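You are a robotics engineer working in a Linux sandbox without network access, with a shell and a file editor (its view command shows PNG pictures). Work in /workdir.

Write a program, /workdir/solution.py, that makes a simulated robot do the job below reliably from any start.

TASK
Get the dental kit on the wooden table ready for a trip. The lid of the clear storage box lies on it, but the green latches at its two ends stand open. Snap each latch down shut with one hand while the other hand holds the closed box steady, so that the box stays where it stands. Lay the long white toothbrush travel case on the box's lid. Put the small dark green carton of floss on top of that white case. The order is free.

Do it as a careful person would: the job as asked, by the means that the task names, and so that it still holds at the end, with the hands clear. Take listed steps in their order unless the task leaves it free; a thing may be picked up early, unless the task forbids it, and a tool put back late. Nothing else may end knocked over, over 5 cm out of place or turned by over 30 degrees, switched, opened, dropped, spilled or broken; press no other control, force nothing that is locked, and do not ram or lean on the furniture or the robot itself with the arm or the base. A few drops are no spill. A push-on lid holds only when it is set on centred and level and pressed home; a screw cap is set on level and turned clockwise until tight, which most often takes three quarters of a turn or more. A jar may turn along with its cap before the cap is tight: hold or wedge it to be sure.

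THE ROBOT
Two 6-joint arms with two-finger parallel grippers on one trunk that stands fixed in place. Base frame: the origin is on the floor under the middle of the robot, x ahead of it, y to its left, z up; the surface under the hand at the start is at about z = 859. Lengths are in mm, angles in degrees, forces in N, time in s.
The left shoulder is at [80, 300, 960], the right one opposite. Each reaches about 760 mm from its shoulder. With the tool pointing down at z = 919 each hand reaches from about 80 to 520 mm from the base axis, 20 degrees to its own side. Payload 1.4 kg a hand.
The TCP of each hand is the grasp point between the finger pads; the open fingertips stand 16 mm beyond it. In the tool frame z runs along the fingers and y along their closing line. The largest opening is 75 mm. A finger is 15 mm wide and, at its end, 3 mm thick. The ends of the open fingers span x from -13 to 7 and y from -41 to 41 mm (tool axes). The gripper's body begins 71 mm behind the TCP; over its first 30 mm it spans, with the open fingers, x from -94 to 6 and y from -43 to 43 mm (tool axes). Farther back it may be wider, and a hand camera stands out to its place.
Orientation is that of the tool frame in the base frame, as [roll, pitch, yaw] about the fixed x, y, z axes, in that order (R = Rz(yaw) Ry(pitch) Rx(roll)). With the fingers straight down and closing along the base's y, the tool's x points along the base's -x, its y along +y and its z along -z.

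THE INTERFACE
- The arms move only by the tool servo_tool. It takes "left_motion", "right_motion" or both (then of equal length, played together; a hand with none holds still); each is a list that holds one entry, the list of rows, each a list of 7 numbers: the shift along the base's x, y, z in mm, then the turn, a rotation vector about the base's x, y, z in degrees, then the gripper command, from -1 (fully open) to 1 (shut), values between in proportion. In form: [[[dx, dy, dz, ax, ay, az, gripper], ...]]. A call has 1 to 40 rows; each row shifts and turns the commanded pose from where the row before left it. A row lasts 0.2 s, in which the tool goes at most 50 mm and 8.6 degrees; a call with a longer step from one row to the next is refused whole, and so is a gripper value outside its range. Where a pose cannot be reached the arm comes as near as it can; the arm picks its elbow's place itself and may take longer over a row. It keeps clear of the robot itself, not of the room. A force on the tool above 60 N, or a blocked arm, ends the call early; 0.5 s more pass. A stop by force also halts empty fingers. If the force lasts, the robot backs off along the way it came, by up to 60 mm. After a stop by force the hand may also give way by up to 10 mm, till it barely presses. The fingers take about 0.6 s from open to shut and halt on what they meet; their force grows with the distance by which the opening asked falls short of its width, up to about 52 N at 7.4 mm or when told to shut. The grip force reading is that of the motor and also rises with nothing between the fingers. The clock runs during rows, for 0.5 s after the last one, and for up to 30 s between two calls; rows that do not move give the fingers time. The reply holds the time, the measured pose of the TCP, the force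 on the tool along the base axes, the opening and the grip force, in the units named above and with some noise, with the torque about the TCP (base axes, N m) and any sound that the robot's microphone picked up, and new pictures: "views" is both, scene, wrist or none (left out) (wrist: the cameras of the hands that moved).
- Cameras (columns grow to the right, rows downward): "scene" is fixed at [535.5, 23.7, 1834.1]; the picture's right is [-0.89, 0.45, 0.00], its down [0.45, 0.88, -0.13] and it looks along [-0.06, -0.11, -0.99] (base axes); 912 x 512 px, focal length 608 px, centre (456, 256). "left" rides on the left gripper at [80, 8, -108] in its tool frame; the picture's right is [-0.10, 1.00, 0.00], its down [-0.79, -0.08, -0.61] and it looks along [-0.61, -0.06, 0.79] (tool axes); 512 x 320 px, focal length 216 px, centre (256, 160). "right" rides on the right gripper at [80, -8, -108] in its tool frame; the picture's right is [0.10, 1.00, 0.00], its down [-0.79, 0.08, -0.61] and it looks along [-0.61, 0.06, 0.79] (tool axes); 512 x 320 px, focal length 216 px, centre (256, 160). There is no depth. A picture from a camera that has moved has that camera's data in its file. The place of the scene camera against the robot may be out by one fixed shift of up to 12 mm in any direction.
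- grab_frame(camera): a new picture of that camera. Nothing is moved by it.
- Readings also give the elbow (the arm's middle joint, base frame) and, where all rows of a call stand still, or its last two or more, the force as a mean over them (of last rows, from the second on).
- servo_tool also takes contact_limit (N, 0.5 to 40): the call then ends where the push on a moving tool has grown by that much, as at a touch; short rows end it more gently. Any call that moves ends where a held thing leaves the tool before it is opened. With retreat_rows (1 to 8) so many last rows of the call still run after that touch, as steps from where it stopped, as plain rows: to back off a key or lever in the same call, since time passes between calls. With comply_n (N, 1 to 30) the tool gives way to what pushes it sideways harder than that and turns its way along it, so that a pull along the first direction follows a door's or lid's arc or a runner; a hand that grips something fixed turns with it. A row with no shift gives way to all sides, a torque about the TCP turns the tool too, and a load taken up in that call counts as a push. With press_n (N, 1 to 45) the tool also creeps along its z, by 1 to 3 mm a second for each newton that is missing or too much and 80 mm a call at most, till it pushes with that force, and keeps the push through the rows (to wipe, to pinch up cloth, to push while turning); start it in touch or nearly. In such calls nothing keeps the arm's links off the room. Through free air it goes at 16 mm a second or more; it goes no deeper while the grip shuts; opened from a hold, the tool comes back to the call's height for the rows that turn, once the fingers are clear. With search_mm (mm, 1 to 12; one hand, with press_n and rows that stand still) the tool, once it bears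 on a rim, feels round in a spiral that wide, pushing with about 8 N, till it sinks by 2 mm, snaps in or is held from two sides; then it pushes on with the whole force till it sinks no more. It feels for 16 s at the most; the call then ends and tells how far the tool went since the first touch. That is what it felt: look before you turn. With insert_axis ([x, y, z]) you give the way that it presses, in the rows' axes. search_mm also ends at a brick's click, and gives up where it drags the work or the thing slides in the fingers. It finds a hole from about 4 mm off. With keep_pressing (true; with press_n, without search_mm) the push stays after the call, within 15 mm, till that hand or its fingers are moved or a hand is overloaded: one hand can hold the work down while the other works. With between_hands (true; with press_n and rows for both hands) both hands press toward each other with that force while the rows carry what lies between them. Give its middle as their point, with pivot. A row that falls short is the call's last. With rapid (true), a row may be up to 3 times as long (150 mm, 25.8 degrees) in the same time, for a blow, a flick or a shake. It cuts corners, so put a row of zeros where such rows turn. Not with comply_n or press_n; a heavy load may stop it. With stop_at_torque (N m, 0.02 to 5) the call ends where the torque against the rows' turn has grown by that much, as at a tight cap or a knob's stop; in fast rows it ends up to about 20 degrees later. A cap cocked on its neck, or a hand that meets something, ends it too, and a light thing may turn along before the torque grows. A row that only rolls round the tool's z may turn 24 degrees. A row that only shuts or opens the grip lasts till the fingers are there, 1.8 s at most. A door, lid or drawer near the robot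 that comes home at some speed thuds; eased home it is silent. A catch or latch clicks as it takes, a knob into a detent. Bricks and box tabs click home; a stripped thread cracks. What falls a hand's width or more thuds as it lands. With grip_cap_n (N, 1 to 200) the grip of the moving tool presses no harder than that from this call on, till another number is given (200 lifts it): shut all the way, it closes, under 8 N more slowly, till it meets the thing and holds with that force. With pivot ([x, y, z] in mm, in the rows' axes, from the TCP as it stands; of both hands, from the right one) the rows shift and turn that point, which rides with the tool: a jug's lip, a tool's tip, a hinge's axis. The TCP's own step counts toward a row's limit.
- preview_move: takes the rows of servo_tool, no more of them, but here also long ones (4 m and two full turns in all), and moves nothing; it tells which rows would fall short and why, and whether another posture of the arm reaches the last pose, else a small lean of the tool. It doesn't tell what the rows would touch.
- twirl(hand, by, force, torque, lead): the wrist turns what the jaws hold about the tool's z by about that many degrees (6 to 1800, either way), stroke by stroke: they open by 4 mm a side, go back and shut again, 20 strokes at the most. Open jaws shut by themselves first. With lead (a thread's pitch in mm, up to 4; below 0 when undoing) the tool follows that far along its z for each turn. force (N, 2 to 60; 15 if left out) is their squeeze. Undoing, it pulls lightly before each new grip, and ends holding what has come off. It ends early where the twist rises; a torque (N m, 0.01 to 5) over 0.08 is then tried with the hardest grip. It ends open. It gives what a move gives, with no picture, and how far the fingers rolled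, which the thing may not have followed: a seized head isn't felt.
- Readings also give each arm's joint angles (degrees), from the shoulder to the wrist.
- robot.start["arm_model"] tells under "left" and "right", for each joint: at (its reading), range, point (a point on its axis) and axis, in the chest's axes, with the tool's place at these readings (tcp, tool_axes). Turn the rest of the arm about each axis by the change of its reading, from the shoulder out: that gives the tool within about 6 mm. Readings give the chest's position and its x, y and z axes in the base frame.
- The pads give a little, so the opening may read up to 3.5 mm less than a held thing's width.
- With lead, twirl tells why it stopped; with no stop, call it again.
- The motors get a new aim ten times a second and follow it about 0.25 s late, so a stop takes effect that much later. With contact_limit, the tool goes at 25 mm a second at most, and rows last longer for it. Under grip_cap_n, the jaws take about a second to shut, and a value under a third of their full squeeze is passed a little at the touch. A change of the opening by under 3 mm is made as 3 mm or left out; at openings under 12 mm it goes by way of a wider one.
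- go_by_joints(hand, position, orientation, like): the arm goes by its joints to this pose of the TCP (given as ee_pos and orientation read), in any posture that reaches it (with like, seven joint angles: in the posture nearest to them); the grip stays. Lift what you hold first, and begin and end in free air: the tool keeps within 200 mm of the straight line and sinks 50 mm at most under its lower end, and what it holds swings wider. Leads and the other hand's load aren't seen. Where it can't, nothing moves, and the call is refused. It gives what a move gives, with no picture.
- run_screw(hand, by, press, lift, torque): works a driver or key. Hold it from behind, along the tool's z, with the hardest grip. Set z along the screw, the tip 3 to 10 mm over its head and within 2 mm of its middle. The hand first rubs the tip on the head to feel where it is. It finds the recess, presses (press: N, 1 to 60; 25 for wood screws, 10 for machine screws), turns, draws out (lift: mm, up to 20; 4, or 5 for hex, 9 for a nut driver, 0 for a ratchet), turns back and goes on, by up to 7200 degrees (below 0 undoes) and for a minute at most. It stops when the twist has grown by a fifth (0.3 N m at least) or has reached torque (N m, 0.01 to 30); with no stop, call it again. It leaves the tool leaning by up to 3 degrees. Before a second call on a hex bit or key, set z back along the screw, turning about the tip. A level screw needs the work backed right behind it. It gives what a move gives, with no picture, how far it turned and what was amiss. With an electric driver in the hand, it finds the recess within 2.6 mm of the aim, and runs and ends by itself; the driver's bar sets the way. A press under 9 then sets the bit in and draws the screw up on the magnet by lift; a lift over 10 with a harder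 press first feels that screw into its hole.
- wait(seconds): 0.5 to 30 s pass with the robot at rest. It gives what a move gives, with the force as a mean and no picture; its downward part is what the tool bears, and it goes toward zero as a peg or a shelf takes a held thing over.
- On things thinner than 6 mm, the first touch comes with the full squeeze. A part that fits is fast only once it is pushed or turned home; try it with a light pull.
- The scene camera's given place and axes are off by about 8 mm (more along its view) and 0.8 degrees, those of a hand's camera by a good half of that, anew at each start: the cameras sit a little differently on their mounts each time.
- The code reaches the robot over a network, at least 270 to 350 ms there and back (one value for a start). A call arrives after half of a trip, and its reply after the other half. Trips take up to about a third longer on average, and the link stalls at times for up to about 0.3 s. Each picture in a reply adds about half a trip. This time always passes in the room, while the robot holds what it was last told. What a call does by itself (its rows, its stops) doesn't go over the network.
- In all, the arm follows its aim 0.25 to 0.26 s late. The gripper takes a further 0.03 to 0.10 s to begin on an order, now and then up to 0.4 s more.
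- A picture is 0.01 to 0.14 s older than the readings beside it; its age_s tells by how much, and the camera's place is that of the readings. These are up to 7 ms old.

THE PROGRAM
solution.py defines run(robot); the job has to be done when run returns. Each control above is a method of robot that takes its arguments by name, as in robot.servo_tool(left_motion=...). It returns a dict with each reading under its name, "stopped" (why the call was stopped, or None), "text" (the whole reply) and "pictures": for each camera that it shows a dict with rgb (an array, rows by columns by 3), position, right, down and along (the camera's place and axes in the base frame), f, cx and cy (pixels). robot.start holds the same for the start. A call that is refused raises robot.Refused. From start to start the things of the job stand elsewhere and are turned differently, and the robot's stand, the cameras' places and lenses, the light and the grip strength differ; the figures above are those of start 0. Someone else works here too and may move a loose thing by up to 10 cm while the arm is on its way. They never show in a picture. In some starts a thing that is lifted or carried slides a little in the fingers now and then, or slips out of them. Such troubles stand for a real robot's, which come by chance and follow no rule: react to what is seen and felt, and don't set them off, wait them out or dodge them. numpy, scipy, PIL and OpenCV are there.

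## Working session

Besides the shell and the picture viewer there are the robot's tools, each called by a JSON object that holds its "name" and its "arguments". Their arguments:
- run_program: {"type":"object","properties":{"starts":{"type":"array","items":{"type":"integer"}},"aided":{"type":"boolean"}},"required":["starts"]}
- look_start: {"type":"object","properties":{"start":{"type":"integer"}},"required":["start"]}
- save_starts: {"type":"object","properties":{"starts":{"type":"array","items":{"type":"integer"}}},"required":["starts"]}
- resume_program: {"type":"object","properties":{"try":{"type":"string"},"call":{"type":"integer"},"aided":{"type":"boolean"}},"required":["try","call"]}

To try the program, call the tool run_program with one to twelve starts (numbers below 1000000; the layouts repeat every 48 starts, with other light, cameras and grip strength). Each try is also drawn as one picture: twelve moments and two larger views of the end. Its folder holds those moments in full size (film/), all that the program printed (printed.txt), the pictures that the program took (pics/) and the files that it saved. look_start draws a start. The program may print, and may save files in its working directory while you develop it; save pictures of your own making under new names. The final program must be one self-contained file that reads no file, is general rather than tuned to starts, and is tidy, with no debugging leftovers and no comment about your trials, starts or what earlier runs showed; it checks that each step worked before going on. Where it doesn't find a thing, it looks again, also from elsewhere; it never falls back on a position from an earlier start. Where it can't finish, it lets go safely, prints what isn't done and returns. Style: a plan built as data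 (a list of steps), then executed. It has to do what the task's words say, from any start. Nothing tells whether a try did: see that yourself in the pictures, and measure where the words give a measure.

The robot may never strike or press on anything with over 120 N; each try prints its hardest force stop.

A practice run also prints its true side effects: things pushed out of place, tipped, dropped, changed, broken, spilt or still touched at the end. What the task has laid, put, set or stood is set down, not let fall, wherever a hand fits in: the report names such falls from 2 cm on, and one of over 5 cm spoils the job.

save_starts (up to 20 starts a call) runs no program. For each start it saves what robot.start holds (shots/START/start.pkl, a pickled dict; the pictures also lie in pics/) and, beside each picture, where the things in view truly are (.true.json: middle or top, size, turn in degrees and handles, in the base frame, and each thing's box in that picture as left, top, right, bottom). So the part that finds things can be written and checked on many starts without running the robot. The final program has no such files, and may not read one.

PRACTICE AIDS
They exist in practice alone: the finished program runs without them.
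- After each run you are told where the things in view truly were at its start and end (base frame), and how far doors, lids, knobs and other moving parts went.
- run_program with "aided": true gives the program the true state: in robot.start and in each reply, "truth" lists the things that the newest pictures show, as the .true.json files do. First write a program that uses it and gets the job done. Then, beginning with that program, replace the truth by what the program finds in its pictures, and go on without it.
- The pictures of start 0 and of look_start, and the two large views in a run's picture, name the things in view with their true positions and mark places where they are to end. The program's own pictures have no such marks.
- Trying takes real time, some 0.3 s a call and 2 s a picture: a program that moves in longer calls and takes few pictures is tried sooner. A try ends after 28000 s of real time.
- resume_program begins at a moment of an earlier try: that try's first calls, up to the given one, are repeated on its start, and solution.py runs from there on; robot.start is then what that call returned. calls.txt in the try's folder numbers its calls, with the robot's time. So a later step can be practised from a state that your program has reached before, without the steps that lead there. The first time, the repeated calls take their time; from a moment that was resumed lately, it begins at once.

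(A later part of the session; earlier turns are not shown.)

```bash
cd /workdir && cat src/d_job.py
```

```text
# ---------------------------------------------------------------- the job

class Job:
    """The steps of the plan. Each checks its own result and raises Trouble if that is not right."""

    def __init__(self, robot):
        self.body = Body(robot)
        self.world = self.body.world
        self.planner = Planner(self.world)
        self.troubles, self.retrying = (Trouble, robot.Refused), False
        self.done, self.stiff, self.unseen = set(), set(), set(SIZES)
        self.taken_at, self.first_heights = {}, {}
        self.lookouts = iter(LOOKOUTS * ATTEMPTS)
        # How the push and the hold are changed after a latch has failed to shut.
        self.deeper, self.slant = dict.fromkeys(LATCH_END, 0), dict.fromkeys(LATCH_END, 0)

    def travel(self, hand, goal, step=35):
        body = self.body
        body.follow(hand, self.planner.route(hand, body.true(hand), goal, body.openings[hand],
                                             body.true(OTHER[hand]))[1:], step)

    def bring(self, hand, goal, opening):
        """Take an empty hand somewhere with its fingers as narrow as may be, and set their opening."""
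        self.body.fingers(hand, min(opening, self.body.aim[hand]), grip_cap_n=NO_CAP)
        self.travel(hand, goal)
        if opening > self.body.aim[hand]:
            self.body.fingers(hand, opening)

    def shift(self, hand, goal, within=None):
        """Move a hand a short way to a place, turning it only as far as its reach needs."""
        arm, start = self.body.arms[hand], self.body.true(hand)
        tcp, axes = arm.pose(start)

        def cost(q):
            there, turned = arm.pose(q)
            return (norm(there - goal) / 2) ** 2 + 100 * ((turned - axes) ** 2).sum((1, 2)) + self.planner.strain(hand, q)

        end = minimise(cost, start, np.full(6, 2 + norm(goal - tcp) / 3), 1500, 12)[0]
        self.body.follow(hand, np.linspace(start, end, 4)[1:], 18, within)

    def rise(self, hand, height):
        """Lift a hand while drawing it back along its fingers."""
        tcp, axes = self.world.tool(hand, self.body.joints)
        self.shift(hand, tcp + height * unit(Z - axes[:, 2]))

    def parked(self, hand):
        return norm(self.body.joints[hand] - PARKED) < 5

    def park(self, *hands):
        for hand in hands:
            if not self.parked(hand):
                self.travel(hand, PARKED + self.world.joint_error(hand))

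    def look(self, hand, name, close_up):
        """Take a picture in which a thing must be found, where it was or anywhere else.
        Close up, or if the view is still poor in a further attempt, the fingers have to tell."""
        shot = self.body.shoot(hand)
        seen = self.world.observe(shot, [name])[name]
        found = seen or (close_up and seen is None) or self.world.find(name, shot)
        if not (found or close_up or (self.retrying and seen is None)):
            raise Trouble(f"the {name} is not seen where it was")
        return shot

    def view(self, hand, points, distance, seen_from=(), pull=Z):
        self.travel(hand, self.planner.view(hand, points, self.body.true(OTHER[hand]), distance, seen_from, pull))
        return self.body.shoot(hand)

    def search(self, *needed):
        """See all things with the scene camera; for a needed one that it misses, look over the table with the hands."""
        def take_in(shot):
            seen = self.world.observe(shot, self.unseen)
            from_below = sorted(self.unseen, key=lambda name: (len(RAISED.get(name, ())), name))
            self.unseen -= {name for name in from_below if seen.get(name) or self.world.find(name, shot)}

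        self.park(*HANDS)
        self.unseen = set(SIZES)
        take_in(self.body.shoot("scene"))
        while self.unseen.intersection(needed):
            spot = next(self.lookouts, None)
            if not spot:
                raise Trouble(f"the {min(self.unseen.intersection(needed))} is nowhere to be seen")
            hand = "left" if spot[1] > 0 else "right"
            self.park(OTHER[hand])
            take_in(self.view(hand, [*spot, self.world.top("table")] + BRICK * [200, 200, 0], 330))

    def need(self, *names):
        if self.unseen.intersection(names):
            self.search(*names)

    def survey(self):
        """Find the things, and show them to each hand from two sides, which measures that arm's errors too."""
        world = self.world
        for hand in HANDS:
            if not self.parked(hand):
                self.rise(hand, 130)
        self.search("box", *CARRIED)
        for hand, arm in self.body.arms.items():
            name = min(CARRIED, key=lambda name: norm(world.block(name)[0] - arm.base))
            latch = min(LATCH_END, key=lambda latch: norm(world.hinge(latch)[0] - arm.base))
            points = np.vstack([placed(BRICK * size, origin, axes)
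                                for origin, axes, size in (world.block(name), world.plate(latch, 90))])
            eyes = []
            for _ in range(4):
                shot = self.view(hand, points, 270, eyes)
                seen = world.observe(shot, [name])
                eyes.append(world.camera(shot)[0])
                for other in SIZES:
                    if other not in seen or (other == name and not seen[name]):
                        world.find(other, shot)
                if len(eyes) > 1 and seen["box"]:
                    break
            self.park(hand)

    def stroke(self, way, *end):
        return self.planner.latch_stroke(way.pusher, way.latch, way.finger, way.push, *end)

    def hold_box(self, way):
        """Bring the pusher over the latch and set the holder down on the lid."""
        body, world, planner = self.body, self.world, self.planner
        if planner.arm_gap(way.pusher, self.stroke(way), body.true(way.holder)).min() < 50:
            self.park(way.holder)
        self.bring(way.pusher, self.stroke(way)[0], 75 * abs(way.finger))
        seen = [world.observe(body.shoot(way.pusher), ["box"])["box"]]
        self.bring(way.holder, planner.lid_touch(way.holder, way.latch, way.hold)[0], 0)
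        for hand in (way.holder, way.pusher):
            if hand == way.pusher:
                body.follow(hand, self.stroke(way)[1], 12)
            seen.append(world.observe(body.shoot(hand))["box"])
            if False in seen[-2:] and True not in seen[-2:]:
                raise Trouble("the box is not seen where it was")
        body.follow(way.holder, planner.lid_touch(way.holder, way.latch, way.hold)[1:], 10)
        for force in (7, 16):
            body.drive(body.pressing(way.holder, 0, -force * Z), 10)

    def start_latch(self, way):
        """Take the open latch down out of its detent, bearing on it harder if it holds the fingertip up."""
        body, arm = self.body, self.body.arms[way.pusher]
        _, above, touch, past = self.stroke(way)[:4]
        body.follow(way.pusher, above, 12, within=4)
        body.follow(way.pusher, [touch, past], 5)
        for force in (*DETENT_PUSHES, None):
            if body.place(way.pusher)[2] < arm.pose(past)[0][2] + 9:
                return
            if force:
                body.drive(body.pressing(way.pusher, way.finger, -force * Z), 8, rest=1, and_back=True)
        raise Trouble("the latch does not fold")

    def fold_latch(self, way):
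        """Fold the latch on till the fingertip lies against it. If that is too near the hinge,
        or a level finger too near the edge, draw it off and set it on again."""
        body, arm = self.body, self.body.arms[way.pusher]
        depth = np.interp(way.uprightness(), (0, 1), PUSH_DEPTHS) + self.deeper[way.latch]
        sunk = np.clip(arm.pose(self.stroke(way)[3])[0][2] - body.place(way.pusher)[2], 0, 5)
        body.follow(way.pusher, self.stroke(way, depth - sunk, 2)[4:], 3)
        goal, axes = arm.pose(self.stroke(way, depth, 2)[-1])
        off, lower = 18 * self.world.hinge(way.latch)[1][:, 1], 0
        for count in range(3):
            too_high = body.place(way.pusher)[2] - goal[2]
            if body.clicked or -2.5 - 40 * over(way.uprightness(), LEVEL) < too_high < 2.5:
                return
            if count:
                lower += np.clip(0.8 * too_high, -5, 5)
            detour = np.array([off + too_high * Z, off - lower * Z, -lower * Z])
            body.follow(way.pusher, arm.solve(goal + detour, axes), 4)

    def latch_forces(self, way, strength, utmost, table_grip):
        """The pusher's and the holder's force, along one line so that the box is not turned. The holder
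        bears down as hard as it can, and takes as much of the push as the table's grip does not."""
        body, axes = self.body, self.world.hinge(way.latch)[1]
        aside, apart, _ = (body.tip(way.pusher, way.finger) - body.tip(way.holder, 0)) @ axes
        line = unit(axes @ [np.clip(aside / apart, -0.2, 0.2), 1, 0])
        push = -strength * (line + 0.2 * Z)
        push /= max(1, body.wind_up(way.pusher, way.finger, push) / utmost)
        for down in range(HOLD_FORCE, 10, -1):
            against = np.clip(-push @ line / down - table_grip, 0, 1.5 * PAD_GRIP)
            hold = down * (against * line + self.slant[way.latch] - Z)
            if norm(hold) <= HOLD_FORCE * min(utmost, 1) and body.wind_up(way.holder, 0, hold) < min(utmost, 0.94):
                break
        return push, hold

    def push_latch(self, way, strength, utmost, table_grip):
        """One push with both hands. Tells whether the holder was moved, whose force then leans against that."""
        body, before = self.body, self.body.tip(way.holder, 0)
        push, hold = self.latch_forces(way, strength, utmost, table_grip)
        lasting = (strength, utmost) == PUSHES[0]
        try:
            body.drive(body.pressing(way.pusher, way.finger, push, utmost) | body.pressing(way.holder, 0, hold, utmost),
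                       15, rest=3, and_back=not lasting)
        except Trouble:
            if not body.clicked:
                raise
        crept = (body.tip(way.holder, 0) - before) * [1, 1, 0]
        if lasting or body.clicked or norm(crept) < 2.5:
            return False
        self.slant[way.latch] -= 0.1 * unit(crept)
        if norm(crept) > 12:
            raise Trouble("the hold on the box slips")
        return True

    def snap_latch(self, way):
        """Lean on the folded latch and give it ever harder pushes till it clicks. Before a push that asks
        too much of the holder's pads, gentle ones try out how much more the table bears."""
        body, axes = self.body, self.world.hinge(way.latch)[1]
        shut = body.arms[way.pusher].pose(self.stroke(way)[-1])[0] @ axes
        table_grip, at_its_limit, hardest, places = TABLE_GRIP, False, 0, []
        for strength, utmost in PUSHES if way.latch in self.stiff else PUSHES[:-1]:
            force = norm(self.latch_forces(way, strength, utmost, table_grip)[0])
            if force < hardest + 1.5:
                continue
            hardest = force
            while places and not at_its_limit and not body.clicked and table_grip < PAD_GRIP:
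                hold = self.latch_forces(way, strength, utmost, table_grip)[1] @ axes
                if hold[1] < -hold[2] * PAD_GRIP:
                    break
                table_grip += 0.05
                at_its_limit = self.push_latch(way, HOLD_FORCE * table_grip, 1, table_grip)
            if not body.clicked:
                self.push_latch(way, strength, utmost, table_grip)
            if body.clicked:
                return
            places.append(body.place(way.pusher) @ axes)
            (aside, _, up), beyond = places[-1] - places[0], shut[1] - places[-1][1]
            if up > 6 or abs(aside) > 20:
                self.deeper[way.latch] += 3
                raise Trouble("the finger slides off the latch")
            if way.uprightness() < LEVEL and beyond > 8 + len(places):
                self.deeper[way.latch] -= 3
                raise Trouble("the finger has gone under the latch")
        self.deeper[way.latch] += -3 if beyond > 8 else 3
        self.stiff.add(way.latch)
        raise Trouble("the latch has not clicked")

    def leave_latch(self, way):
        """Ease off with both hands; take the pusher out and up, farther out if the latch catches it; let the box go."""
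        body, outward = self.body, self.world.hinge(way.latch)[1][:, 1]
        body.drive(body.pressing(way.pusher, way.finger, 0 * Z) | body.pressing(way.holder, 0, -16 * Z), 20)
        touch = body.arms[way.pusher].pose(self.stroke(way)[-1])[0]
        for room in (12 if way.latch in self.done else 22, 30, 42):
            self.shift(way.pusher, touch + room * outward, within=4)
            self.shift(way.pusher, touch + room * outward + 60 * Z)
            if body.place(way.pusher)[2] > touch[2] + 42:
                break
        body.follow(way.holder, self.planner.lid_touch(way.holder, way.latch, way.hold)[::-1], 15)
        self.world.doubt("box", (2, 2, 0, 0, 0, 1))

    def shut_latch(self, latch):
        """One hand holds the box by its lid while the other folds the latch down and pushes till it clicks."""
        world = self.world
        if latch in self.done:
            return
        self.need("box")
        way = self.planner.latching(latch)
        self.hold_box(way)
        try:
            self.start_latch(way)
            self.fold_latch(way)
            if not self.body.clicked:
                self.snap_latch(way)
            self.done.add(latch)
        finally:
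            world.assume(world.at[latch], *((0, 2) if latch in self.done else (30, 30)))
            self.leave_latch(way)
        self.check_shut(latch)

    def check_shut(self, *latches):
        """Look at latches that have clicked, since one that springs back open clicks too."""
        self.park(*HANDS)
        afresh = deepcopy(self.world)
        afresh.find("box", self.body.shoot("scene"))
        for latch in latches:
            if afresh.get(latch)[0] > 70:
                self.done.discard(latch)
                self.world.assume(self.world.at[latch], 90, 10)
                raise Trouble("a latch stands open")

    def lies_on(self, name, target):
        """Whether a thing is believed to lie well inside the top of another."""
        origin, axes, size = self.world.block(target)
        offset = abs((self.world.block(name)[0] - origin) @ axes)[:2]
        return self.world.things[name].support == target and bool((offset < size[:2] * [0.3, 0.38]).all())

    def check_held(self, hand, name):
        _, axes, size = self.world.block(name)
        if not (self.body.holds(hand) and -7 < self.body.openings[hand] - size[abs(axes[1]).argmax()] < ASKEW[name]):
            raise Trouble(f"the {name} is not squarely between the fingers")

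    def fallen_over(self, name):
        return name in CARTONS and self.world.get(name)[8] > self.first_heights.get(name, np.inf) + 4

    def find_top(self, name):
        """The side on which a carton that has fallen over has its printed top; else 0."""
        world = self.world
        for side in (1, -1):
            if self.fallen_over(name):
                origin, axes, size = world.block(name)
                normal = axes[:, 0] * side * np.copysign(1, -axes[0, 0])
                hand = min(HANDS, key=lambda hand: norm(origin + 150 * normal - world.arms[hand].base))
                self.park(OTHER[hand])
                shot = self.view(hand, placed(BRICK * size, origin, axes), 190, pull=3 * normal + Z)
                top = world.observe(shot, [name])[name] and self.fallen_over(name) and world.printed_side(name, shot)
                if top:
                    return top
        return 0

    def choose_grasp(self, name, target):
        """The hand, grip and opening that suit a thing and its target. What has fallen over is to be turned up
        on the way; if no hand can do that, it is to end with its top facing the robot, ready for another attempt."""
        world, planner, top = self.world, self.planner, self.find_top(name)
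        origin, _, size = world.block(name)
        ways = [(hand, quarter) for hand, arm in world.arms.items() for quarter in range(4)
                if size[1 - quarter % 2] < 60 and arm.side * origin[1] < 120]
        for world.side_up, planner.side_near in ((top, 0), (0, top)) if top else ((0, 0),):
            (cost, row), hand, quarter = min(((planner.transfer(hand, name, target, quarter), hand, quarter)
                                              for hand, quarter in ways), key=lambda way: way[0][0])
            if cost < (120 if world.side_up else 1000):
                return hand, *planner.grip(name, quarter, row)
        raise Trouble(f"the {name} cannot be reached")

    def reach_for(self, name, target, mind_its_ends):
        """Bring open fingers round a thing, looking on the way.
        Returns the hand, or None if the thing has been moved meanwhile."""
        body, world, planner = self.body, self.world, self.planner
        hand, grip, opening = self.choose_grasp(name, target)
        origin, axes, size = world.block(name)
        self.park(OTHER[hand])
        self.bring(hand, planner.taking(hand, name, grip)[0], opening)
        for stage in range(3):
            if stage:
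                body.follow(hand, planner.taking(hand, name, grip)[1:stage + 1], 10, within=2)
            shot = self.look(hand, name, close_up=stage == 2)
            place, turn, shape = world.block(name)
            moved = norm(place - origin) > 8 or norm(np.cross(turn[0], axes[0])) > 0.1 or abs(shape[2] - size[2]) > 4
            if moved or (mind_its_ends and not world.fills_its_length(name, shot)):
                if stage:
                    self.rise(hand, 50)
                return None
            origin = place
        return hand

    def pick(self, name, target):
        """Take a thing and lift it; returns the hand."""
        body, world = self.body, self.world
        for count in range(5):
            mind_its_ends = name == "case" and not count
            hand = self.reach_for(name, target, mind_its_ends)
            if hand:
                break
            if mind_its_ends:       # only the scene camera has both of them well in view
                self.park(*HANDS)
                world.find(name, body.shoot("scene"))
        else:
            raise Trouble(f"the {name} does not stay in one place")
        _, axes, size = world.block(name)
        square = abs(world.tool(hand, body.joints)[1][:, 1] @ axes)
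        self.taken_at[hand] = body.true(hand), world.things[name].support
        self.first_heights.setdefault(name, size[2])
        world.hold(name, hand, body.joints)
        if name in CARTONS and square.max() > np.cos(np.radians(4)):
            body.pinch(hand, size[square.argmax()])
        else:       # this grip follows a thing that is taken askew and settles later
            body.fingers(hand, 0, grip_cap_n=GRIP_FORCE[name])
        self.check_held(hand, name)
        self.shift(hand, body.place(hand) + 12 * Z)
        body.follow(hand, self.planner.getting_clear(hand, body.true(hand), body.openings[hand], 40), 14)
        self.check_held(hand, name)
        return hand

    def release(self, hand, name, support):
        """Open the fingers from a thing that stands on its support, and draw the hand back."""
        body, world = self.body, self.world
        origin, axes, _ = world.block(name, None, body.joints)
        world.lay(name, support, origin, heading(axes[:, 1]) - 90, 4)
        body.fingers(hand, body.openings[hand] + 22)
        self.rise(hand, 60)

    def put(self, name, target):
        """Carry a thing over its target, lower it there and let go."""
        body, world, planner = self.body, self.world, self.planner
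        self.need(name, target)
        if name in self.done and self.lies_on(name, target):
            return
        if target != "box" and not self.lies_on(target, "box"):
            raise Trouble(f"the {target} is not in its place")
        hand = self.pick(name, target)

        def above(*heights):
            return planner.lowering(hand, name, target, row, heights)

        shot = body.shoot("scene")
        if world.observe(shot, [target])[target] is False:
            world.find(target, shot)
        row = planner.setting(hand, name, target)
        self.travel(hand, above(35)[0], 22)
        self.check_held(hand, name)
        world.observe(body.shoot(hand), [name])
        body.follow(hand, above(12), 6, within=2)
        world.observe(body.shoot(hand), [name])
        self.check_held(hand, name)
        body.follow(hand, above(10, -3), 4)
        self.check_held(hand, name)
        self.release(hand, name, target)
        if self.fallen_over(name):
            raise Trouble(f"the {name} lies on its side")
        self.done.add(name)
        self.search(name, target)
        if not self.lies_on(name, target):
            raise Trouble(f"the {name} does not lie well on the {target}")

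    def withdraw(self):
        """With the hands parked, see once more that everything is as asked."""
        self.search("box", *CARRIED)
        self.check_shut(*LATCH_END)
        for name, target in (entry["args"] for entry in PLAN if entry["step"] == "put"):
            if not self.lies_on(name, target):
                raise Trouble(f"the {name} is not on the {target}")

    def make_safe(self):
        """After trouble: stop pressing, put back what is still held, and take the hands away."""
        body, world = self.body, self.world
        body.drive({hand: [body.joints[hand]] for hand in HANDS}, 15, rest=4)
        for hand, arm in body.arms.items():
            name = next((name for name, thing in world.things.items() if thing.support == hand), None)
            if name:
                grasp, support = self.taken_at[hand]
                tcp, axes = arm.pose(grasp)
                if body.holds(hand) and norm(arm.pose(body.true(hand))[0] - tcp) > 8:
                    self.travel(hand, arm.solve(tcp + 15 * (Z - axes[:, 2]), axes), 20)
                    body.follow(hand, grasp, 5)
                self.release(hand, name, support)
            elif not self.parked(hand):
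                self.rise(hand, 60)
        self.park(*HANDS)

    def attempt(self, step, *args):
        """Try a step a few times, making safe and looking afresh in between; returns what stood in its way."""
        for count in range(ATTEMPTS):
            self.retrying, self.planner.wariness = count > 0, min(15 * count, 30)
            try:
                return step(*args)
            except self.troubles as trouble:
                last, self.unseen = trouble, set(SIZES)
            for _ in range(ATTEMPTS):
                with suppress(*self.troubles):
                    self.make_safe()
                    break
        return last


def run(robot):
    job = Job(robot)
    for _ in range(PASSES):
        troubles = {entry["goal"]: job.attempt(getattr(job, entry["step"]), *entry.get("args", ())) for entry in PLAN}
        if not any(troubles.values()):
            return
    for goal, trouble in troubles.items():
        if trouble:
            print(f"Not done: {goal} ({trouble})")
```

```bash
cd /workdir && cat src/b_vision.py
```

```text
# ---------------------------------------------------------------- seeing

OUTLINE_POINTS = 56
WOOD = np.array([0.75, 0.60, 0.38])
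# After balancing on the wood: the hue, the departures from it and the saturations at which likeness is 0 and 1.
COLOURS = dict(box=(76, (27, 15), (0.36, 0.58)), floss=(137, (42, 24), (0.28, 0.56)),
               shaded_floss=(112, (50, 34), (0.15, 0.35)),
               lozenges=(4, (18, 10), (0.58, 0.76)), tester=(44, (15, 7), (0.6, 0.76)))


def sample(image, pixels):
    """The image's values at pixels (..., 2) that lie between the grid's points."""
    flat = pixels.reshape(len(pixels), -1, 2).astype(np.float32)
    values = cv2.remap(image, flat, None, cv2.INTER_LINEAR, borderMode=cv2.BORDER_REPLICATE)
    return values.reshape(pixels.shape[:-1] + image.shape[2:])


def fill_hull(image, pixels, value):
    if len(pixels):
        hull = cv2.convexHull(np.clip(pixels * 8, -8e4, 8e4).astype(np.int32))
        cv2.fillConvexPoly(image, hull, value, shift=3)


def match(evidence, outlines, rim):
    """At each pixel: how well the evidence fills these outlines, laid around it, and ends there."""
    half = np.minimum(abs(np.vstack(outlines)).max(0) + rim + 1, 400).astype(int)
    inside = np.zeros(2 * half[::-1] + 1, np.float32)
    for outline in outlines:
        fill_hull(inside, outline + half, 1)
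    around = cv2.dilate(inside, cv2.getStructuringElement(cv2.MORPH_ELLIPSE, (2 * rim + 1,) * 2)) - inside
    kernel = 0.6 * inside / (inside.sum() + 1) - 0.4 * around / (around.sum() + 1)
    return cv2.filter2D(evidence, -1, kernel, borderType=cv2.BORDER_CONSTANT)


class Shot:
    """A picture with the readings at its time, and how much each pixel looks like each thing."""

    def __init__(self, camera, picture, joints, openings):
        self.camera, self.joints, self.openings = camera, joints, openings
        self.origin = np.array(picture["position"])
        self.axes = Rotation.from_matrix(np.c_[picture["right"], picture["down"], picture["along"]]).as_matrix()
        self.focal, self.middle = picture["f"], np.array([picture["cx"], picture["cy"]]) - 0.5
        rgb = cv2.GaussianBlur(np.asarray(picture["rgb"], np.float32) / 255, (0, 0), 0.6)
        hue, saturation, value = cv2.split(cv2.cvtColor(rgb, cv2.COLOR_RGB2HSV))
        wood = rgb[(abs(hue - 39) < 17) & (abs(saturation - 0.55) < 0.2) & (value > 0.3)]
        if len(wood) > 2000:
            rgb *= WOOD / np.median(wood[wood[:, 0] >= np.median(wood[:, 0])], 0)
        hue, saturation, value = cv2.split(cv2.cvtColor(rgb, cv2.COLOR_RGB2HSV))
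        self.tones = np.sqrt(rgb)
        self.likeness = {}
        for name, (middle, departures, saturations) in COLOURS.items():
            like = (ramp(abs((hue - middle + 180) % 360 - 180), *departures) * ramp(saturation, *saturations)
                    * ramp(value, 0.04, 0.1))
            self.likeness[name] = cv2.morphologyEx(like, cv2.MORPH_CLOSE, np.ones((5, 5)))
        shaded = 0.42 * self.likeness.pop("shaded_floss") * ramp(value, 0.58, 0.45)
        self.likeness["floss"] = np.maximum(self.likeness["floss"], shaded)
        self.likeness["case"] = ramp(saturation, 0.42, 0.25) * ramp(value, 0.25, 0.42)
        if camera == "scene":
            self.likeness["case"] *= 0.5 + 0.5 * ramp(value, 0.62, 0.8)
        self.likeness["fingers"] = ramp(value, 0.42, 0.24)


@dataclass
class Thing:
    support: str = "table"      # the table, another thing or a hand
    attitude: np.ndarray = field(default_factory=lambda: np.eye(3))


@dataclass
class Fit:
    share: float                # of the visible outline that lies on edges in the picture
    weakest: float              # the same of the whole outline, for the part that has least of it
    cover: float                # how much of the thing's colour there is inside it
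    surprise: float             # squared standard deviations from what was believed
    mean: np.ndarray
    covariance: np.ndarray

    def good(self, share=0.58, cover=0.22):
        return bool(self.share > share and self.cover > cover and self.surprise < 30)

    def merit(self):
        return self.share - 0.01 * self.surprise


class World:
    """What is believed about the things, the cameras and the joints. Methods that take a state
    work on stacks of states as well."""

    def __init__(self, arms, shots):
        self.arms, self.things, self.mounts = arms, {}, {}
        self.side_up = 0        # of the thing that is being taken: a side (1 or -1 along x) that is to end on top
        sizes = dict(table=1, scene=8, **{name: 1 for name in LATCH_END}, **{name: 9 for name in SIZES})
        for hand in HANDS:
            sizes.update({hand: 8, hand + " joints": 6, hand + " slack": 6})
        sizes["shade"] = 1
        ends = np.cumsum(list(sizes.values()))
        self.at = {name: np.arange(end - size, end) for (name, size), end in zip(sizes.items(), ends)}
        self.mean, self.covariance = np.zeros(ends[-1]), np.zeros((ends[-1], ends[-1]))
        self.assume(self.at["table"], TABLE_HEIGHT, 8)
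        # A camera's errors: shift, turn, focal length, and the pixels by which outlines swell.
        self.assume(self.at["scene"], 0, [10, 10, 12, 0.7, 0.7, 0.7, 0.005, 0.4])
        for name, size in SIZES.items():
            self.assume(self.at[name][6:], size, np.array(size) * (0.01 if name == "box" else 0.025))
        for name in LATCH_END:
            self.assume(self.at[name], 90, 3)
        for hand, arm in arms.items():
            shot = shots[hand]
            q = shot.joints[hand]
            tcp, axes = arm.pose(q)
            self.mounts[hand] = (shot.origin - tcp) @ axes, axes.T @ shot.axes
            self.assume(self.at[hand], 0, [3.5, 3.5, 3.5, 0.5, 0.5, 0.5, 0.008, 0.4])
            # The joints are off by degrees, yet together they move the tool by millimetres only.
            lever = (arm.pose(q + np.eye(6))[0] - tcp) / 9
            block = np.ix_(*[self.at[hand + " joints"]] * 2)
            self.covariance[block] = np.linalg.inv(np.diag(np.array([1, 2.5, 3, 3.5, 2, 2]) ** -2) + lever @ lever.T)

    def assume(self, index, mean, deviation):
        """Start some entries of the state afresh."""
        self.mean[index] = mean
        self.covariance[index] = self.covariance[:, index] = 0
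        self.covariance[index, index] = np.square(deviation)

    def get(self, name, state=None):
        return (self.mean if state is None else state)[..., self.at[name]]

    def joint_error(self, hand, state=None):
        return self.get(hand + " joints", state) + self.get(hand + " slack", state)

    def top(self, name, state=None):
        if name == "table":
            return self.get(name, state)[..., 0]
        values = self.get(name, state)
        return self.top(self.things[name].support, state) + values[..., 2] + values[..., 8]

    def block(self, name, state=None, joints=None):
        """Middle of the foot, axes and size of a thing; of a held one in the tool frame, unless joints are given."""
        thing, values = self.things[name], self.get(name, state)
        origin, axes = values[..., :3], spin(values[..., 3:6]) @ thing.attitude
        if thing.support not in HANDS:
            origin = origin + self.top(thing.support, state)[..., None] * Z
        elif joints:
            tcp, tool = self.tool(thing.support, joints, state)
            origin, axes = tcp + apply(tool, origin), tool @ axes
        return origin, axes, values[..., 6:]

    def upright(self, name):
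        """The block of a thing that lies about, with its foot on the face that it is to be set down on."""
        origin, axes, size = self.block(name)
        turned, shape = axes @ rot(Y, 90 * self.side_up), size[::-1] if self.side_up else size
        return origin + (size[2] * axes[:, 2] - shape[2] * turned[:, 2]) / 2, turned, shape

    def tool(self, hand, joints, state=None):
        return self.arms[hand].pose(joints[hand] + self.joint_error(hand, state))

    def hinge(self, latch, state=None):
        """A latch's hinge: its middle, and axes with x along it, y away from the box and z up."""
        origin, axes, size = self.block("box", state)
        axes = axes * [LATCH_END[latch], LATCH_END[latch], 1]
        return origin + apply(axes, size * [0, 0.5, 1] - [0, *HINGE_INSET]), axes

    def plate(self, latch, angle):
        """The block of a latch that stands open by this angle."""
        (origin, axes), (low, high) = self.hinge(latch), np.array(LATCH_PLATE)
        axes = axes @ rot(X, angle - 90)
        return origin + axes @ [0, (low[1] + high[1]) / 2, low[2]], axes, high - low

    def obstacles(self, but=()):
        """Blocks around all that lies about, by name."""
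        blocks = {name: self.block(name) for name, thing in self.things.items() if thing.support not in HANDS}
        if "box" in blocks:
            blocks.update({latch: self.plate(latch, self.get(latch)[0]) for latch in LATCH_END})
        return {name: block for name, block in blocks.items() if name not in but}

    def beneath(self, name, places):
        """What a thing would lie on at each of these places."""
        supports = np.full(places.shape[:-1], "table")
        for below in takewhile(name.__ne__, ("box", "case")):
            if below in self.obstacles():
                origin, axes, size = self.block(below)
                supports[(abs((places - origin)[..., :2] @ axes[:2, :2]) < size[:2] / 2).all(-1)] = below
        return supports

    def lay(self, name, support, place, yaw, doubt):
        """Believe that a thing lies on a support, at about this place and turn."""
        self.things[name] = Thing(support, rot(Z, yaw))
        self.assume(self.at[name][:6], [*place[:2], 0, 0, 0, 0], [doubt, doubt, 0.5, 0.3, 0.3, min(doubt, 10)])

    def hold(self, name, hand, joints):
        """Believe that a thing is held midway between the fingers."""
        (origin, axes, size), (tcp, tool) = self.upright(name), self.tool(hand, joints)
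        foot, axes = (origin - tcp) @ tool, tool.T @ axes
        across = axes[:, abs(axes[1]).argmax()]
        foot[1] -= foot @ across / across[1]
        self.things[name] = Thing(hand, axes)
        self.assume(self.at[name][:6], [*foot, 0, 0, 0], [2, 1, 2, 3, 3, 3])
        self.mean[self.at[name][6:]] = size

    def doubt(self, name, deviation):
        """Allow for a thing having shifted and turned by about this much."""
        index = self.at[name][:6]
        self.covariance[index, index] += np.square(deviation)

    def points(self, part, shot, state=None):
        """The corners of a part; of a finger, the line that the hand's camera sees as its outline."""
        if part in LATCH_END:
            origin, axes = self.hinge(part, state)
            return placed(corners(*LATCH_PLATE), origin, axes @ rot(X, self.get(part, state)[..., 0] - 90))
        if part in SIZES:
            origin, axes, size = self.block(part, state, shot.joints)
            return placed((BAR if part == "case" else BRICK) * size[..., None, :], origin, axes)
        z, back, front, thick = FINGER.T
        line = np.vstack([np.c_[front, thick, z][-2::-1], np.c_[back, 0 * z, z][:-3]])
        line = (line + Y * shot.openings[shot.camera] / 2) * [1, 1 if part == "finger A" else -1, 1]
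        return placed(line, *self.tool(shot.camera, shot.joints, state))

    def camera(self, shot, state=None):
        error = self.get(shot.camera, state)
        origin, axes = self.mounts.get(shot.camera, (shot.origin, shot.axes))
        origin, axes = origin + error[..., :3], spin(error[..., 3:6]) @ axes
        if shot.camera in HANDS:
            tcp, tool = self.tool(shot.camera, shot.joints, state)
            origin, axes = tcp + apply(tool, origin), tool @ axes
        return origin, axes, shot.focal * (1 + error[..., 6])

    def project(self, points, shot, state=None):
        """Pixels and depths of points."""
        origin, axes, focal = self.camera(shot, state)
        local = (points - origin[..., None, :]) @ axes
        return local[..., :2] / np.maximum(local[..., 2:], 5) * focal[..., None, None] + shot.middle, local[..., 2]

    def clear_of_robot(self, shot):
        """1 where no part of the robot may be in the picture, else 0."""
        clear = np.zeros(shot.tones.shape[:2], np.float32)
        clear[3:-3, 3:-3] = 1
        rays = unit(np.vstack([corners((-1, -1, -1), (1, 1, 1)), np.eye(3), -np.eye(3)]))
        for hand, arm in self.arms.items():
            groups = hand_balls(shot.openings[hand])
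            centres, radii = arm.balls(shot.joints[hand] + self.joint_error(hand), np.vstack(groups))
            shells = centres[:, None] + rays * (1.1 * radii + (1.5 if hand == shot.camera else 10))[:, None, None]
            *pieces, links = np.split(shells, np.cumsum([len(group) for group in groups]))
            pieces = pieces[:3] if hand == shot.camera else pieces + [links[k:k + 2] for k in range(len(links) - 1)]
            for piece in pieces:
                pixels, depth = self.project(piece.reshape(-1, 3), shot)
                fill_hull(clear, pixels[depth > 10], 0)
        return clear

    def clear_view(self, part, shot):
        """1 where nothing may stand before the part in the picture, else 0."""
        if part.startswith("finger"):
            return np.ones(shot.tones.shape[:2], np.float32)
        clear, eye = self.clear_of_robot(shot), self.camera(shot)[0]
        middle = self.points(part, shot).mean(0)
        for other in [*self.things, *(LATCH_END if "box" in self.things else ())]:
            points = self.points(other, shot)
            if other == "box" and part in LATCH_END:
                points = points - 12 * Z
            origin, axes, _ = self.obstacles()[other] if other in LATCH_END else self.block(other, None, shot.joints)
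            local = (points - origin) @ axes
            nearest = origin + axes @ np.clip((middle - origin) @ axes, local.min(0), local.max(0))
            if other != part and (eye - nearest) @ (nearest - middle) > 0:
                pixels, depth = self.project(points, shot)
                fill_hull(clear, pixels if depth.max() > 10 else [], 0)
        return clear

    def outline(self, part, shot, state):
        """Evenly spread places on a part's outline: their weights on its points, pixels and outward normals."""
        pixels, depth = self.project(self.points(part, shot, state), shot, state)
        if part.startswith("finger"):
            first, second = np.arange(len(pixels) - 1), np.arange(1, len(pixels))
        else:
            first = cv2.convexHull(pixels.astype(np.float32), returnPoints=False).ravel()
            second = np.roll(first, -1)
        sides = pixels[second] - pixels[first]
        run = np.r_[0, np.cumsum(norm(sides))]
        way = (np.arange(OUTLINE_POINTS) + 0.5) / OUTLINE_POINTS * run[-1]
        k = np.searchsorted(run, way) - 1
        share = ((way - run[k]) / norm(sides)[k])[:, None]
        weights = np.eye(len(pixels))[first[k]] * (1 - share) + np.eye(len(pixels))[second[k]] * share
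        places, normals = weights @ pixels, unit(sides[k])[:, ::-1] * [1, -1]
        normals *= np.sign(((places - pixels.mean(0)) * normals).sum())
        weights = weights / np.maximum(depth, 5)
        return weights / weights.sum(1, keepdims=True), places, normals

    def likely_shift(self, part, colour, shot, clear, states):
        """The shift in the picture that lays the part on its colour, within what the belief allows."""
        pixels = self.project(self.points(part, shot, states), shot, states)[0]
        middle = np.clip(pixels[0].mean(0), 0, np.array(clear.shape[::-1]) - 1).round()
        moves = (pixels[1:] - pixels[0]).mean(1) / 1e-3
        precision = np.linalg.inv(moves.T @ moves + 2 * np.eye(2))
        score = match((2 * shot.likeness[colour] - 1) * clear, [pixels[0] - middle], 5)
        shifts = np.dstack(np.meshgrid(*map(np.arange, clear.shape[::-1]))) - middle
        far = ((shifts @ precision) * shifts).sum(-1)
        return shifts.reshape(-1, 2)[np.argmax(score - 0.012 * far - (far > 25))]

    @staticmethod
    def edges(places, normals, reach, colour, shot, clear):
        """Along each normal the best edge that has the colour inside: its pixel, whether one was found,
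        and whether the place is in view."""
        steps = np.arange(-reach - 3, reach + 3.1, 0.5)
        lines = places[:, None] + steps[:, None] * normals[:, None]
        strip = lines[:, :, None] + (normals[:, ::-1] * [1, -1])[:, None, None] * np.array([[-1], [0], [1]])
        tones, likeness = sample(shot.tones, strip).mean(2), sample(shot.likeness[colour], strip).mean(2)
        k = np.arange(6, len(steps) - 6)
        inside, outside = (np.mean([likeness[:, k + side * d] for d in (3, 4, 5, 6)], 0) for side in (-1, 1))
        slope = norm(tones[:, k + 2] - tones[:, k - 2])
        score = slope * (0.2 + 0.2 * ramp(inside, 0.1, 0.5) + 0.6 * ramp(inside - outside, 0.05, 0.5))
        score *= ramp(inside - outside, -0.3, -0.05)
        best = (score * (1 - 0.4 * (steps[k] / reach) ** 2)).argmax(1)
        near = abs(np.arange(len(k)) - best[:, None]) <= 3
        peak = np.take_along_axis(score, best[:, None], 1)
        weights = over(score - 0.6 * peak) * near + 1e-9
        found = places + normals * (weights @ steps[k] / weights.sum(1))[:, None]
        in_view = sample(clear, np.stack([places - 2 * normals, places + 2 * normals], 1)).min(1) > 0.9
        return found, in_view & (peak[:, 0] > 0.03) & (sample(clear, found[:, None])[:, 0] > 0.9), in_view

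    def fit(self, name, shot, offset=0):
        """The belief as it would be with this thing's outline in this picture; None if that is out of view.
        The search for the outline starts offset pixels beside its likeliest place."""
        parts = dict(box=list(LATCH_END), fingers=["finger A", "finger B"]).get(name, [name])
        self.assume(self.at["shade"], 0, 1.2 * (name == "case"))    # which takes a rim off a round thing's outline
        values, vectors = np.linalg.eigh(self.covariance)
        root = (vectors * np.sqrt(over(values))).T
        nudges = np.vstack([np.zeros(len(root)), 1e-3 * root])
        views = {}
        for part in parts:
            if self.project(self.points(part, shot), shot)[1].min() > 15:
                clear = self.clear_view(part, shot)
                if sample(clear, self.outline(part, shot, self.mean)[1][:, None]).mean() > 0.3:
                    views[part] = clear, self.likely_shift(part, name, shot, clear, self.mean + nudges) + offset
        if not views:
            return None
        change = np.zeros(len(root))
        for turn, (reach, tolerance) in enumerate(((7, 4), (6, 2.5), (4, 1.5), (3, 1))):
            targets = []
            for part, (clear, shift) in views.items():
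                weights, places, normals = self.outline(part, shot, self.mean + change @ root)
                found, valid, in_view = self.edges(places + shift * (turn == 0), normals, reach, name, shot, clear)
                targets.append((part, weights[in_view], normals[in_view], found[in_view], valid[in_view]))
            valid = np.concatenate([target[-1] for target in targets])
            if len(valid) < 12:
                return None
            for _ in range(3):
                states, misses, noise = self.mean + change @ root + nudges, [], []
                for part, weights, normals, found, _ in targets:
                    pixels, depth = self.project(weights @ self.points(part, shot, states), shot, states)
                    scale = shot.focal / np.maximum(depth[0], 15)
                    swell = self.get(shot.camera, states)[:, 7:] - self.get("shade", states) * scale
                    misses.append(((pixels - found) * normals).sum(-1) + swell)
                    noise.append(np.hypot(1.0, 0.6 * scale))
                misses = np.hstack(misses) / np.concatenate(noise)
                slopes = (misses[1:] - misses[0]) / 1e-3
                trust = 0.4 * valid / (1 + (misses[0] / tolerance) ** 2) ** 2
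                information = (slopes * trust) @ slopes.T + np.eye(len(root))
                change -= np.linalg.solve(information, slopes @ (trust * misses[0]) + change)
        mean, colours = self.mean + change @ root, [0]
        for part, (clear, _) in views.items():
            inside = np.zeros_like(clear)
            fill_hull(inside, self.outline(part, shot, mean)[1], 1)
            colours.extend(shot.likeness[name][inside * clear > 0])
        hits = valid & (abs(misses[0]) < 1.3)
        owners = np.repeat(list(views), [len(target[-1]) for target in targets])
        return Fit(hits.mean(), min(hits[owners == part].sum() for part in parts) / OUTLINE_POINTS, np.mean(colours),
                   change @ change, mean, root.T @ np.linalg.solve(information, root))

    def loose_fits(self, name, shot):
        """Good fits, each after its merit, for a thing that has shifted a little or,
        seen from near, lies on another face."""
        before, held, fits = (self.mean, self.covariance), self.things[name].support in HANDS, []
        shows_face = name != "box" and shot.camera in HANDS and not held
        for handicap, assumed in self.variants(name)[:None if shows_face else 1]:
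            self.mean, self.covariance = before[0].copy(), before[1].copy()
            self.assume(*assumed)
            self.doubt(name, (7, 0, 6, 3, 12, 3) if held else (20, 20, 0, 0, 0, 10))
            fit = self.fit(name, shot)
            if fit and (fit.good(0.85) if handicap > 0 else fit.good()):
                fits.append((fit.merit() - handicap, fit))
        self.mean, self.covariance = before
        return fits

    def confirm(self, name, shot, may_have_moved=False):
        """Take in a thing's outline. True if it is about where believed, False if not, None if the view is too poor."""
        fit = self.fit(name, shot)
        if fit and fit.share < 0.72 and shot.camera in HANDS:
            others = (self.fit(name, shot, offset) for offset in ((5, 0), (-5, 0), (0, 5), (0, -5)))
            fit = next((other for other in others if other and other.good() and other.share > 0.78), fit)
        if fit and may_have_moved:
            fit = max([(fit.merit() + 0.06, fit), *self.loose_fits(name, shot)], key=lambda entry: entry[0])[1]
        if not (fit and fit.good()):
            return False if fit and not fit.good(0.4, 0.1) else None
        if name in self.obstacles() and self.things[name].support != self.beneath(name, self.get(name, fit.mean)[:3]):
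            return False
        self.mean, self.covariance = fit.mean, fit.covariance
        return True

    def fills_its_length(self, name, shot):
        """Whether a thing's colour reaches both its believed ends; its sides fit even after a lengthwise shift."""
        origin, axes, size = self.block(name)
        pixels = self.project(placed(size * (np.outer([-0.38, 0.38], Y) + Z), origin, axes), shot)[0][:, None]
        return not any((sample(shot.likeness[name], pixels) < 0.3) & (sample(self.clear_view(name, shot), pixels) > 0.9))

    def printed_side(self, name, shot):
        """The side (1 or -1 along x) of a carton that bears white print, judged by the one in view; 0 if neither is."""
        origin, axes, size = self.block(name)
        side = round(unit(self.camera(shot)[0] - origin) @ axes[:, 0])
        face = np.array(list(product([side / 2], np.linspace(-0.35, 0.35, 15), np.linspace(0.2, 0.8, 15))))
        red, green, _ = sample(shot.tones, self.project(placed(face * size, origin, axes), shot)[0][:, None]).T
        return side if np.ptp(np.percentile(red, (40, 95))) > 0.17 * np.median(green) else -side

    def observe(self, shot, loose=()):
        """Take in a picture, last of all the things that may have moved; tells of each what confirm tells."""
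        if shot.camera in HANDS:
            self.assume(self.at[shot.camera + " slack"], 0, [0.25, 0.25, 0.3, 0.4, 0.4, 0.4])
            if shot.openings[shot.camera] > 70:
                self.confirm("fingers", shot)
        names = sorted(self.things, key=lambda name: (name in loose and name != "box", list(SIZES).index(name)))
        return {name: self.confirm(name, shot, name in loose) for name in names}

    def candidates(self, name, support, shot, yaws):
        """The likeliest places and turns of a thing on a support, from the picture seen as if from above."""
        cell = 3
        self.lay(name, support, (0, 0), 0, 0)
        shapes = [self.points(part, shot) for part in (LATCH_END if name == "box" else [name])]
        grid = np.dstack(np.broadcast_arrays(*np.meshgrid(np.arange(200, 950, cell), np.arange(-600, 600, cell)),
                                             np.mean(shapes, (0, 1))[2]))
        pixels, depth = self.project(grid, shot)
        evidence = sample((2 * shot.likeness[name] - 1) * self.clear_of_robot(shot), pixels) * (depth > 20)
        scores = np.array([match(evidence, [(shape @ rot(Z, yaw).T)[:, :2] / cell for shape in shapes], 4)
                           for yaw in yaws])
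        score, found = scores.max(0), []
        grazing = unit(self.camera(shot)[0] - grid)[..., 2] < 0.45
        score[grazing | (self.beneath(name, grid) != support)] = 0
        for _ in range(3):
            index = np.unravel_index(score.argmax(), score.shape)
            if score[index] > (0.45 if shot.camera in HANDS else 0.3):
                found.append((score[index], grid[index], yaws[scores[(slice(None), *index)].argmax()]))
            score[norm(grid - grid[index]) < 40] = 0
        return found

    def variants(self, name):
        """Ways in which a thing may be now, the believed one first: a handicap, and what to assume."""
        variants = [(0, ([], 0, 0))]
        if name == "box":
            index = np.concatenate([self.at[latch] for latch in LATCH_END])
            variants += [(0.1, (index, angles, 20)) for angles in product((10, 80), repeat=2)]
        if name in CARRIED:
            small, middle, long = np.sort(self.get(name)[6:])
            faces = [(middle, long, small), (small, long, middle), (small, middle, long)][:3 if long < 70 else 2]
            variants += [(0.15 if size[2] > small else -0.1, (self.at[name][6:], size, 0.7))
                         for size in faces if size[2] != self.get(name)[8]]
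        return variants

    def find(self, name, shot):
        """Search a picture for a thing, wherever and however it lay before."""
        before = best = self.mean.copy(), self.covariance.copy(), dict(self.things)
        last_yaw = heading(self.block(name)[1][:, 0]) if name in self.things else 0
        variants, turns, best_score = self.variants(name), [0], 0
        if shot.camera in HANDS:
            turns = range(0, 180, 30) if max(SIZES[name]) < 70 else (0, -10, 10)
        for support in ["table"] + [below for below in RAISED.get(name, ()) if below in self.obstacles()]:
            self.mean, self.covariance = before[0].copy(), before[1].copy()
            candidates = self.candidates(name, support, shot, last_yaw + np.arange(-90, 90, 6))
            for (score, place, yaw), (handicap, assumed), turn in product(candidates, variants, turns):
                self.mean, self.covariance = before[0].copy(), before[1].copy()
                self.assume(*assumed)
                self.lay(name, support, place, last_yaw + (yaw + turn - last_yaw + 90) % 180 - 90, 60)
                fit = self.fit(name, shot)
                if fit and fit.good() and fit.share > 0.68 and fit.weakest > 0.27 and fit.cover > 0.46:
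                    score += fit.merit() + 0.5 * fit.cover - handicap
                    if score > best_score:
                        best_score, best = score, (fit.mean, fit.covariance, dict(self.things))
        self.mean, self.covariance, self.things = best
        return best_score > 0
```

```bash
cd /workdir/dev && cat tip.py fl.sh x8.py x9.py; python3 tip.py 086:1021 086:1024 086:1018 086:1023 086:1025
```

```text
from tk import *
import re
for r in sys.argv[1:]:
    D=dbg(r)[0]; L=open(rdir(r)+'/log.txt').read(); L=L[L.index("put ('floss'"):].split('\n'); o=[]; last=0
    for l in L:
        m=re.match(r'   (\d+) (observe|find)',l)
        if m:
            d=D[int(m[1])]; t=d['truth'][NAMES['floss']]; w=(t.get('tilt',0),round(np.diff(t.get('foot_top_z',[0,19]))[0]/5)*5,round(d['after'][0][11+18+8]/5)*5)
            if w!=last and d['after'][2]['floss']['support'] not in HANDS: o.append('[%s tilt %d h %d bel %d]'%(m[1],*w)); last=w
        elif l.startswith(('TROUBLE','END','   printed')) or 'Error' in l: o.append(l.strip().replace('TROUBLE ','!')[:60])
    print(r,*o)
sed -n "/^put ('floss/,\$p" ../runs/${1/:/_start}/log.txt | grep -v "fingers\|^search\|^make_safe\|^put\|tester'\] \|   go \|width" | sed -E 's/(lo|te|fi|bo|ca)[ !][0-9]+\/[0-9]+\/[0-9]+ ?//g; s/\[\{.*\}\]//; s/\[\[.floss.\]\] \[[^]]*\]//; s/(fl[ !][0-9\/]+ )\1+/\1/g' | cut -c1-125

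# ---- dev test: no latches; the floss is toppled after its first pick
PLAN[:]=[PLAN[0],PLAN[3],PLAN[4]]
PASSES=1; ATTEMPTS=6
_pick=Job.pick; _once=[]
def _p(s,name,target):
    hand=_pick(s,name,target)
    if name=='floss' and not _once:
        _once.append(1); arm=s.body.arms[hand]; q0=s.body.true(hand); o,A,sz=s.world.block(name); c=o+A[:,2]*sz[2]/2
        t0,R0=arm.pose(q0); goal=t0+R0@c; goal[2]=s.world.top('table')+36; balls=np.vstack(hand_balls(60))
        rng=np.random.default_rng(int(goal[0]*100)); want=rot(Z,rng.uniform(-180,180))@X
        def cost(q):
            t,R=arm.pose(q); up=R@A[:,2]
            return (norm((t+R@c-goal)*[1,1,4])/20)**2+2000*over(up[:,2],0.3)**2+30*(1-up@want)+s.planner.strain(hand,q)+(over(10-s.planner.gaps(hand,q,s.planner.load(hand,60)))**2).sum(-1)
        s.travel(hand,minimise(cost,q0,[30,50,60,80,60,120],6000,12)[0],20)
        s.body.fingers(hand,s.body.openings[hand]+20); s.body.fingers(hand,s.body.openings[hand])
        raise Trouble('test drop')
    return hand
Job.pick=_p
_ft=Job.find_top; _o2=[]
def _f(s,n):
    t=_ft(s,n)
    if t and not _o2: _o2.append(1); return -t
    return t
Job.find_top=_f
086:1021 [19 tilt 0 h 20 bel 20] !test drop #59 END #87 cpu 45
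086:1024 [19 tilt 0 h 20 bel 20] !test drop #58 [22 tilt 90 h 30 bel 20] [23 tilt 90 h 30 bel 30] [24 tilt 90 h 30 bel 20] [25 tilt 90 h 30 bel 30] printed 1 [ 0.1  1.  -0. ] !the floss lies on its side #101 [33 tilt 90 h 25 bel 30] [34 tilt 90 h 25 bel 20] [35 tilt 90 h 25 bel 30] [36 tilt 90 h 25 bel 20] [37 tilt 90 h 25 bel 30] [38 tilt 90 h 25 bel 20] [39 tilt 90 h 25 bel 30] [40 tilt 90 h 25 bel 20] [41 tilt 90 h 25 bel 30] [42 tilt 90 h 25 bel 20] [43 tilt 90 h 25 bel 30] !the floss does not stay in one place #143 [45 tilt 90 h 25 bel 20] [46 tilt 90 h 25 bel 30] [47 tilt 90 h 25 bel 20] [48 tilt 90 h 25 bel 30] [49 tilt 90 h 25 bel 20] [50 tilt 90 h 25 bel 30] [51 tilt 90 h 25 bel 20] [52 tilt 90 h 25 bel 30] [53 tilt 90 h 25 bel 20] [54 tilt 90 h 25 bel 30] !the floss does not stay in one place #184 [56 tilt 90 h 25 bel 20] [57 tilt 90 h 25 bel 30] [58 tilt 90 h 25 bel 20] [59 tilt 90 h 25 bel 30] [60 tilt 90 h 25 bel 20] [61 tilt 90 h 25 bel 30] [62 tilt 90 h 25 bel 20] [63 tilt 90 h 25 bel 30] [64 tilt 90 h 25 bel 20] [65 tilt 90 h 25 bel 30] !the floss does not stay in one place #226 [67 tilt 90 h 25 bel 20] [68 tilt 90 h 25 bel 30] [69 tilt 90 h 25 bel 20] [70 tilt 90 h 25 bel 30] [71 tilt 90 h 25 bel 20] [72 tilt 90 h 25 bel 30] [73 tilt 90 h 25 bel 20] [74 tilt 90 h 25 bel 30] [75 tilt 90 h 25 bel 20] [76 tilt 90 h 25 bel 30] !the floss does not stay in one place #266 END #269 cpu 538
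086:1018 [24 tilt 0 h 20 bel 20] !test drop #66 END #96 cpu 54
086:1023 [21 tilt 0 h 20 bel 20] !test drop #57 [24 tilt 90 h 45 bel 20] [26 tilt 90 h 45 bel 45] printed -1 [0.1 1.  0. ] !the floss lies on its side #89 printed -1 [1.  0.2 0. ] !the floss lies on its side #120 printed -1 [-0.7  0.8  0. ] [54 tilt 0 h 20 bel 20] END #154 cpu 141
086:1025 [19 tilt 0 h 20 bel 20] !test drop #60 END #93 cpu 45
```

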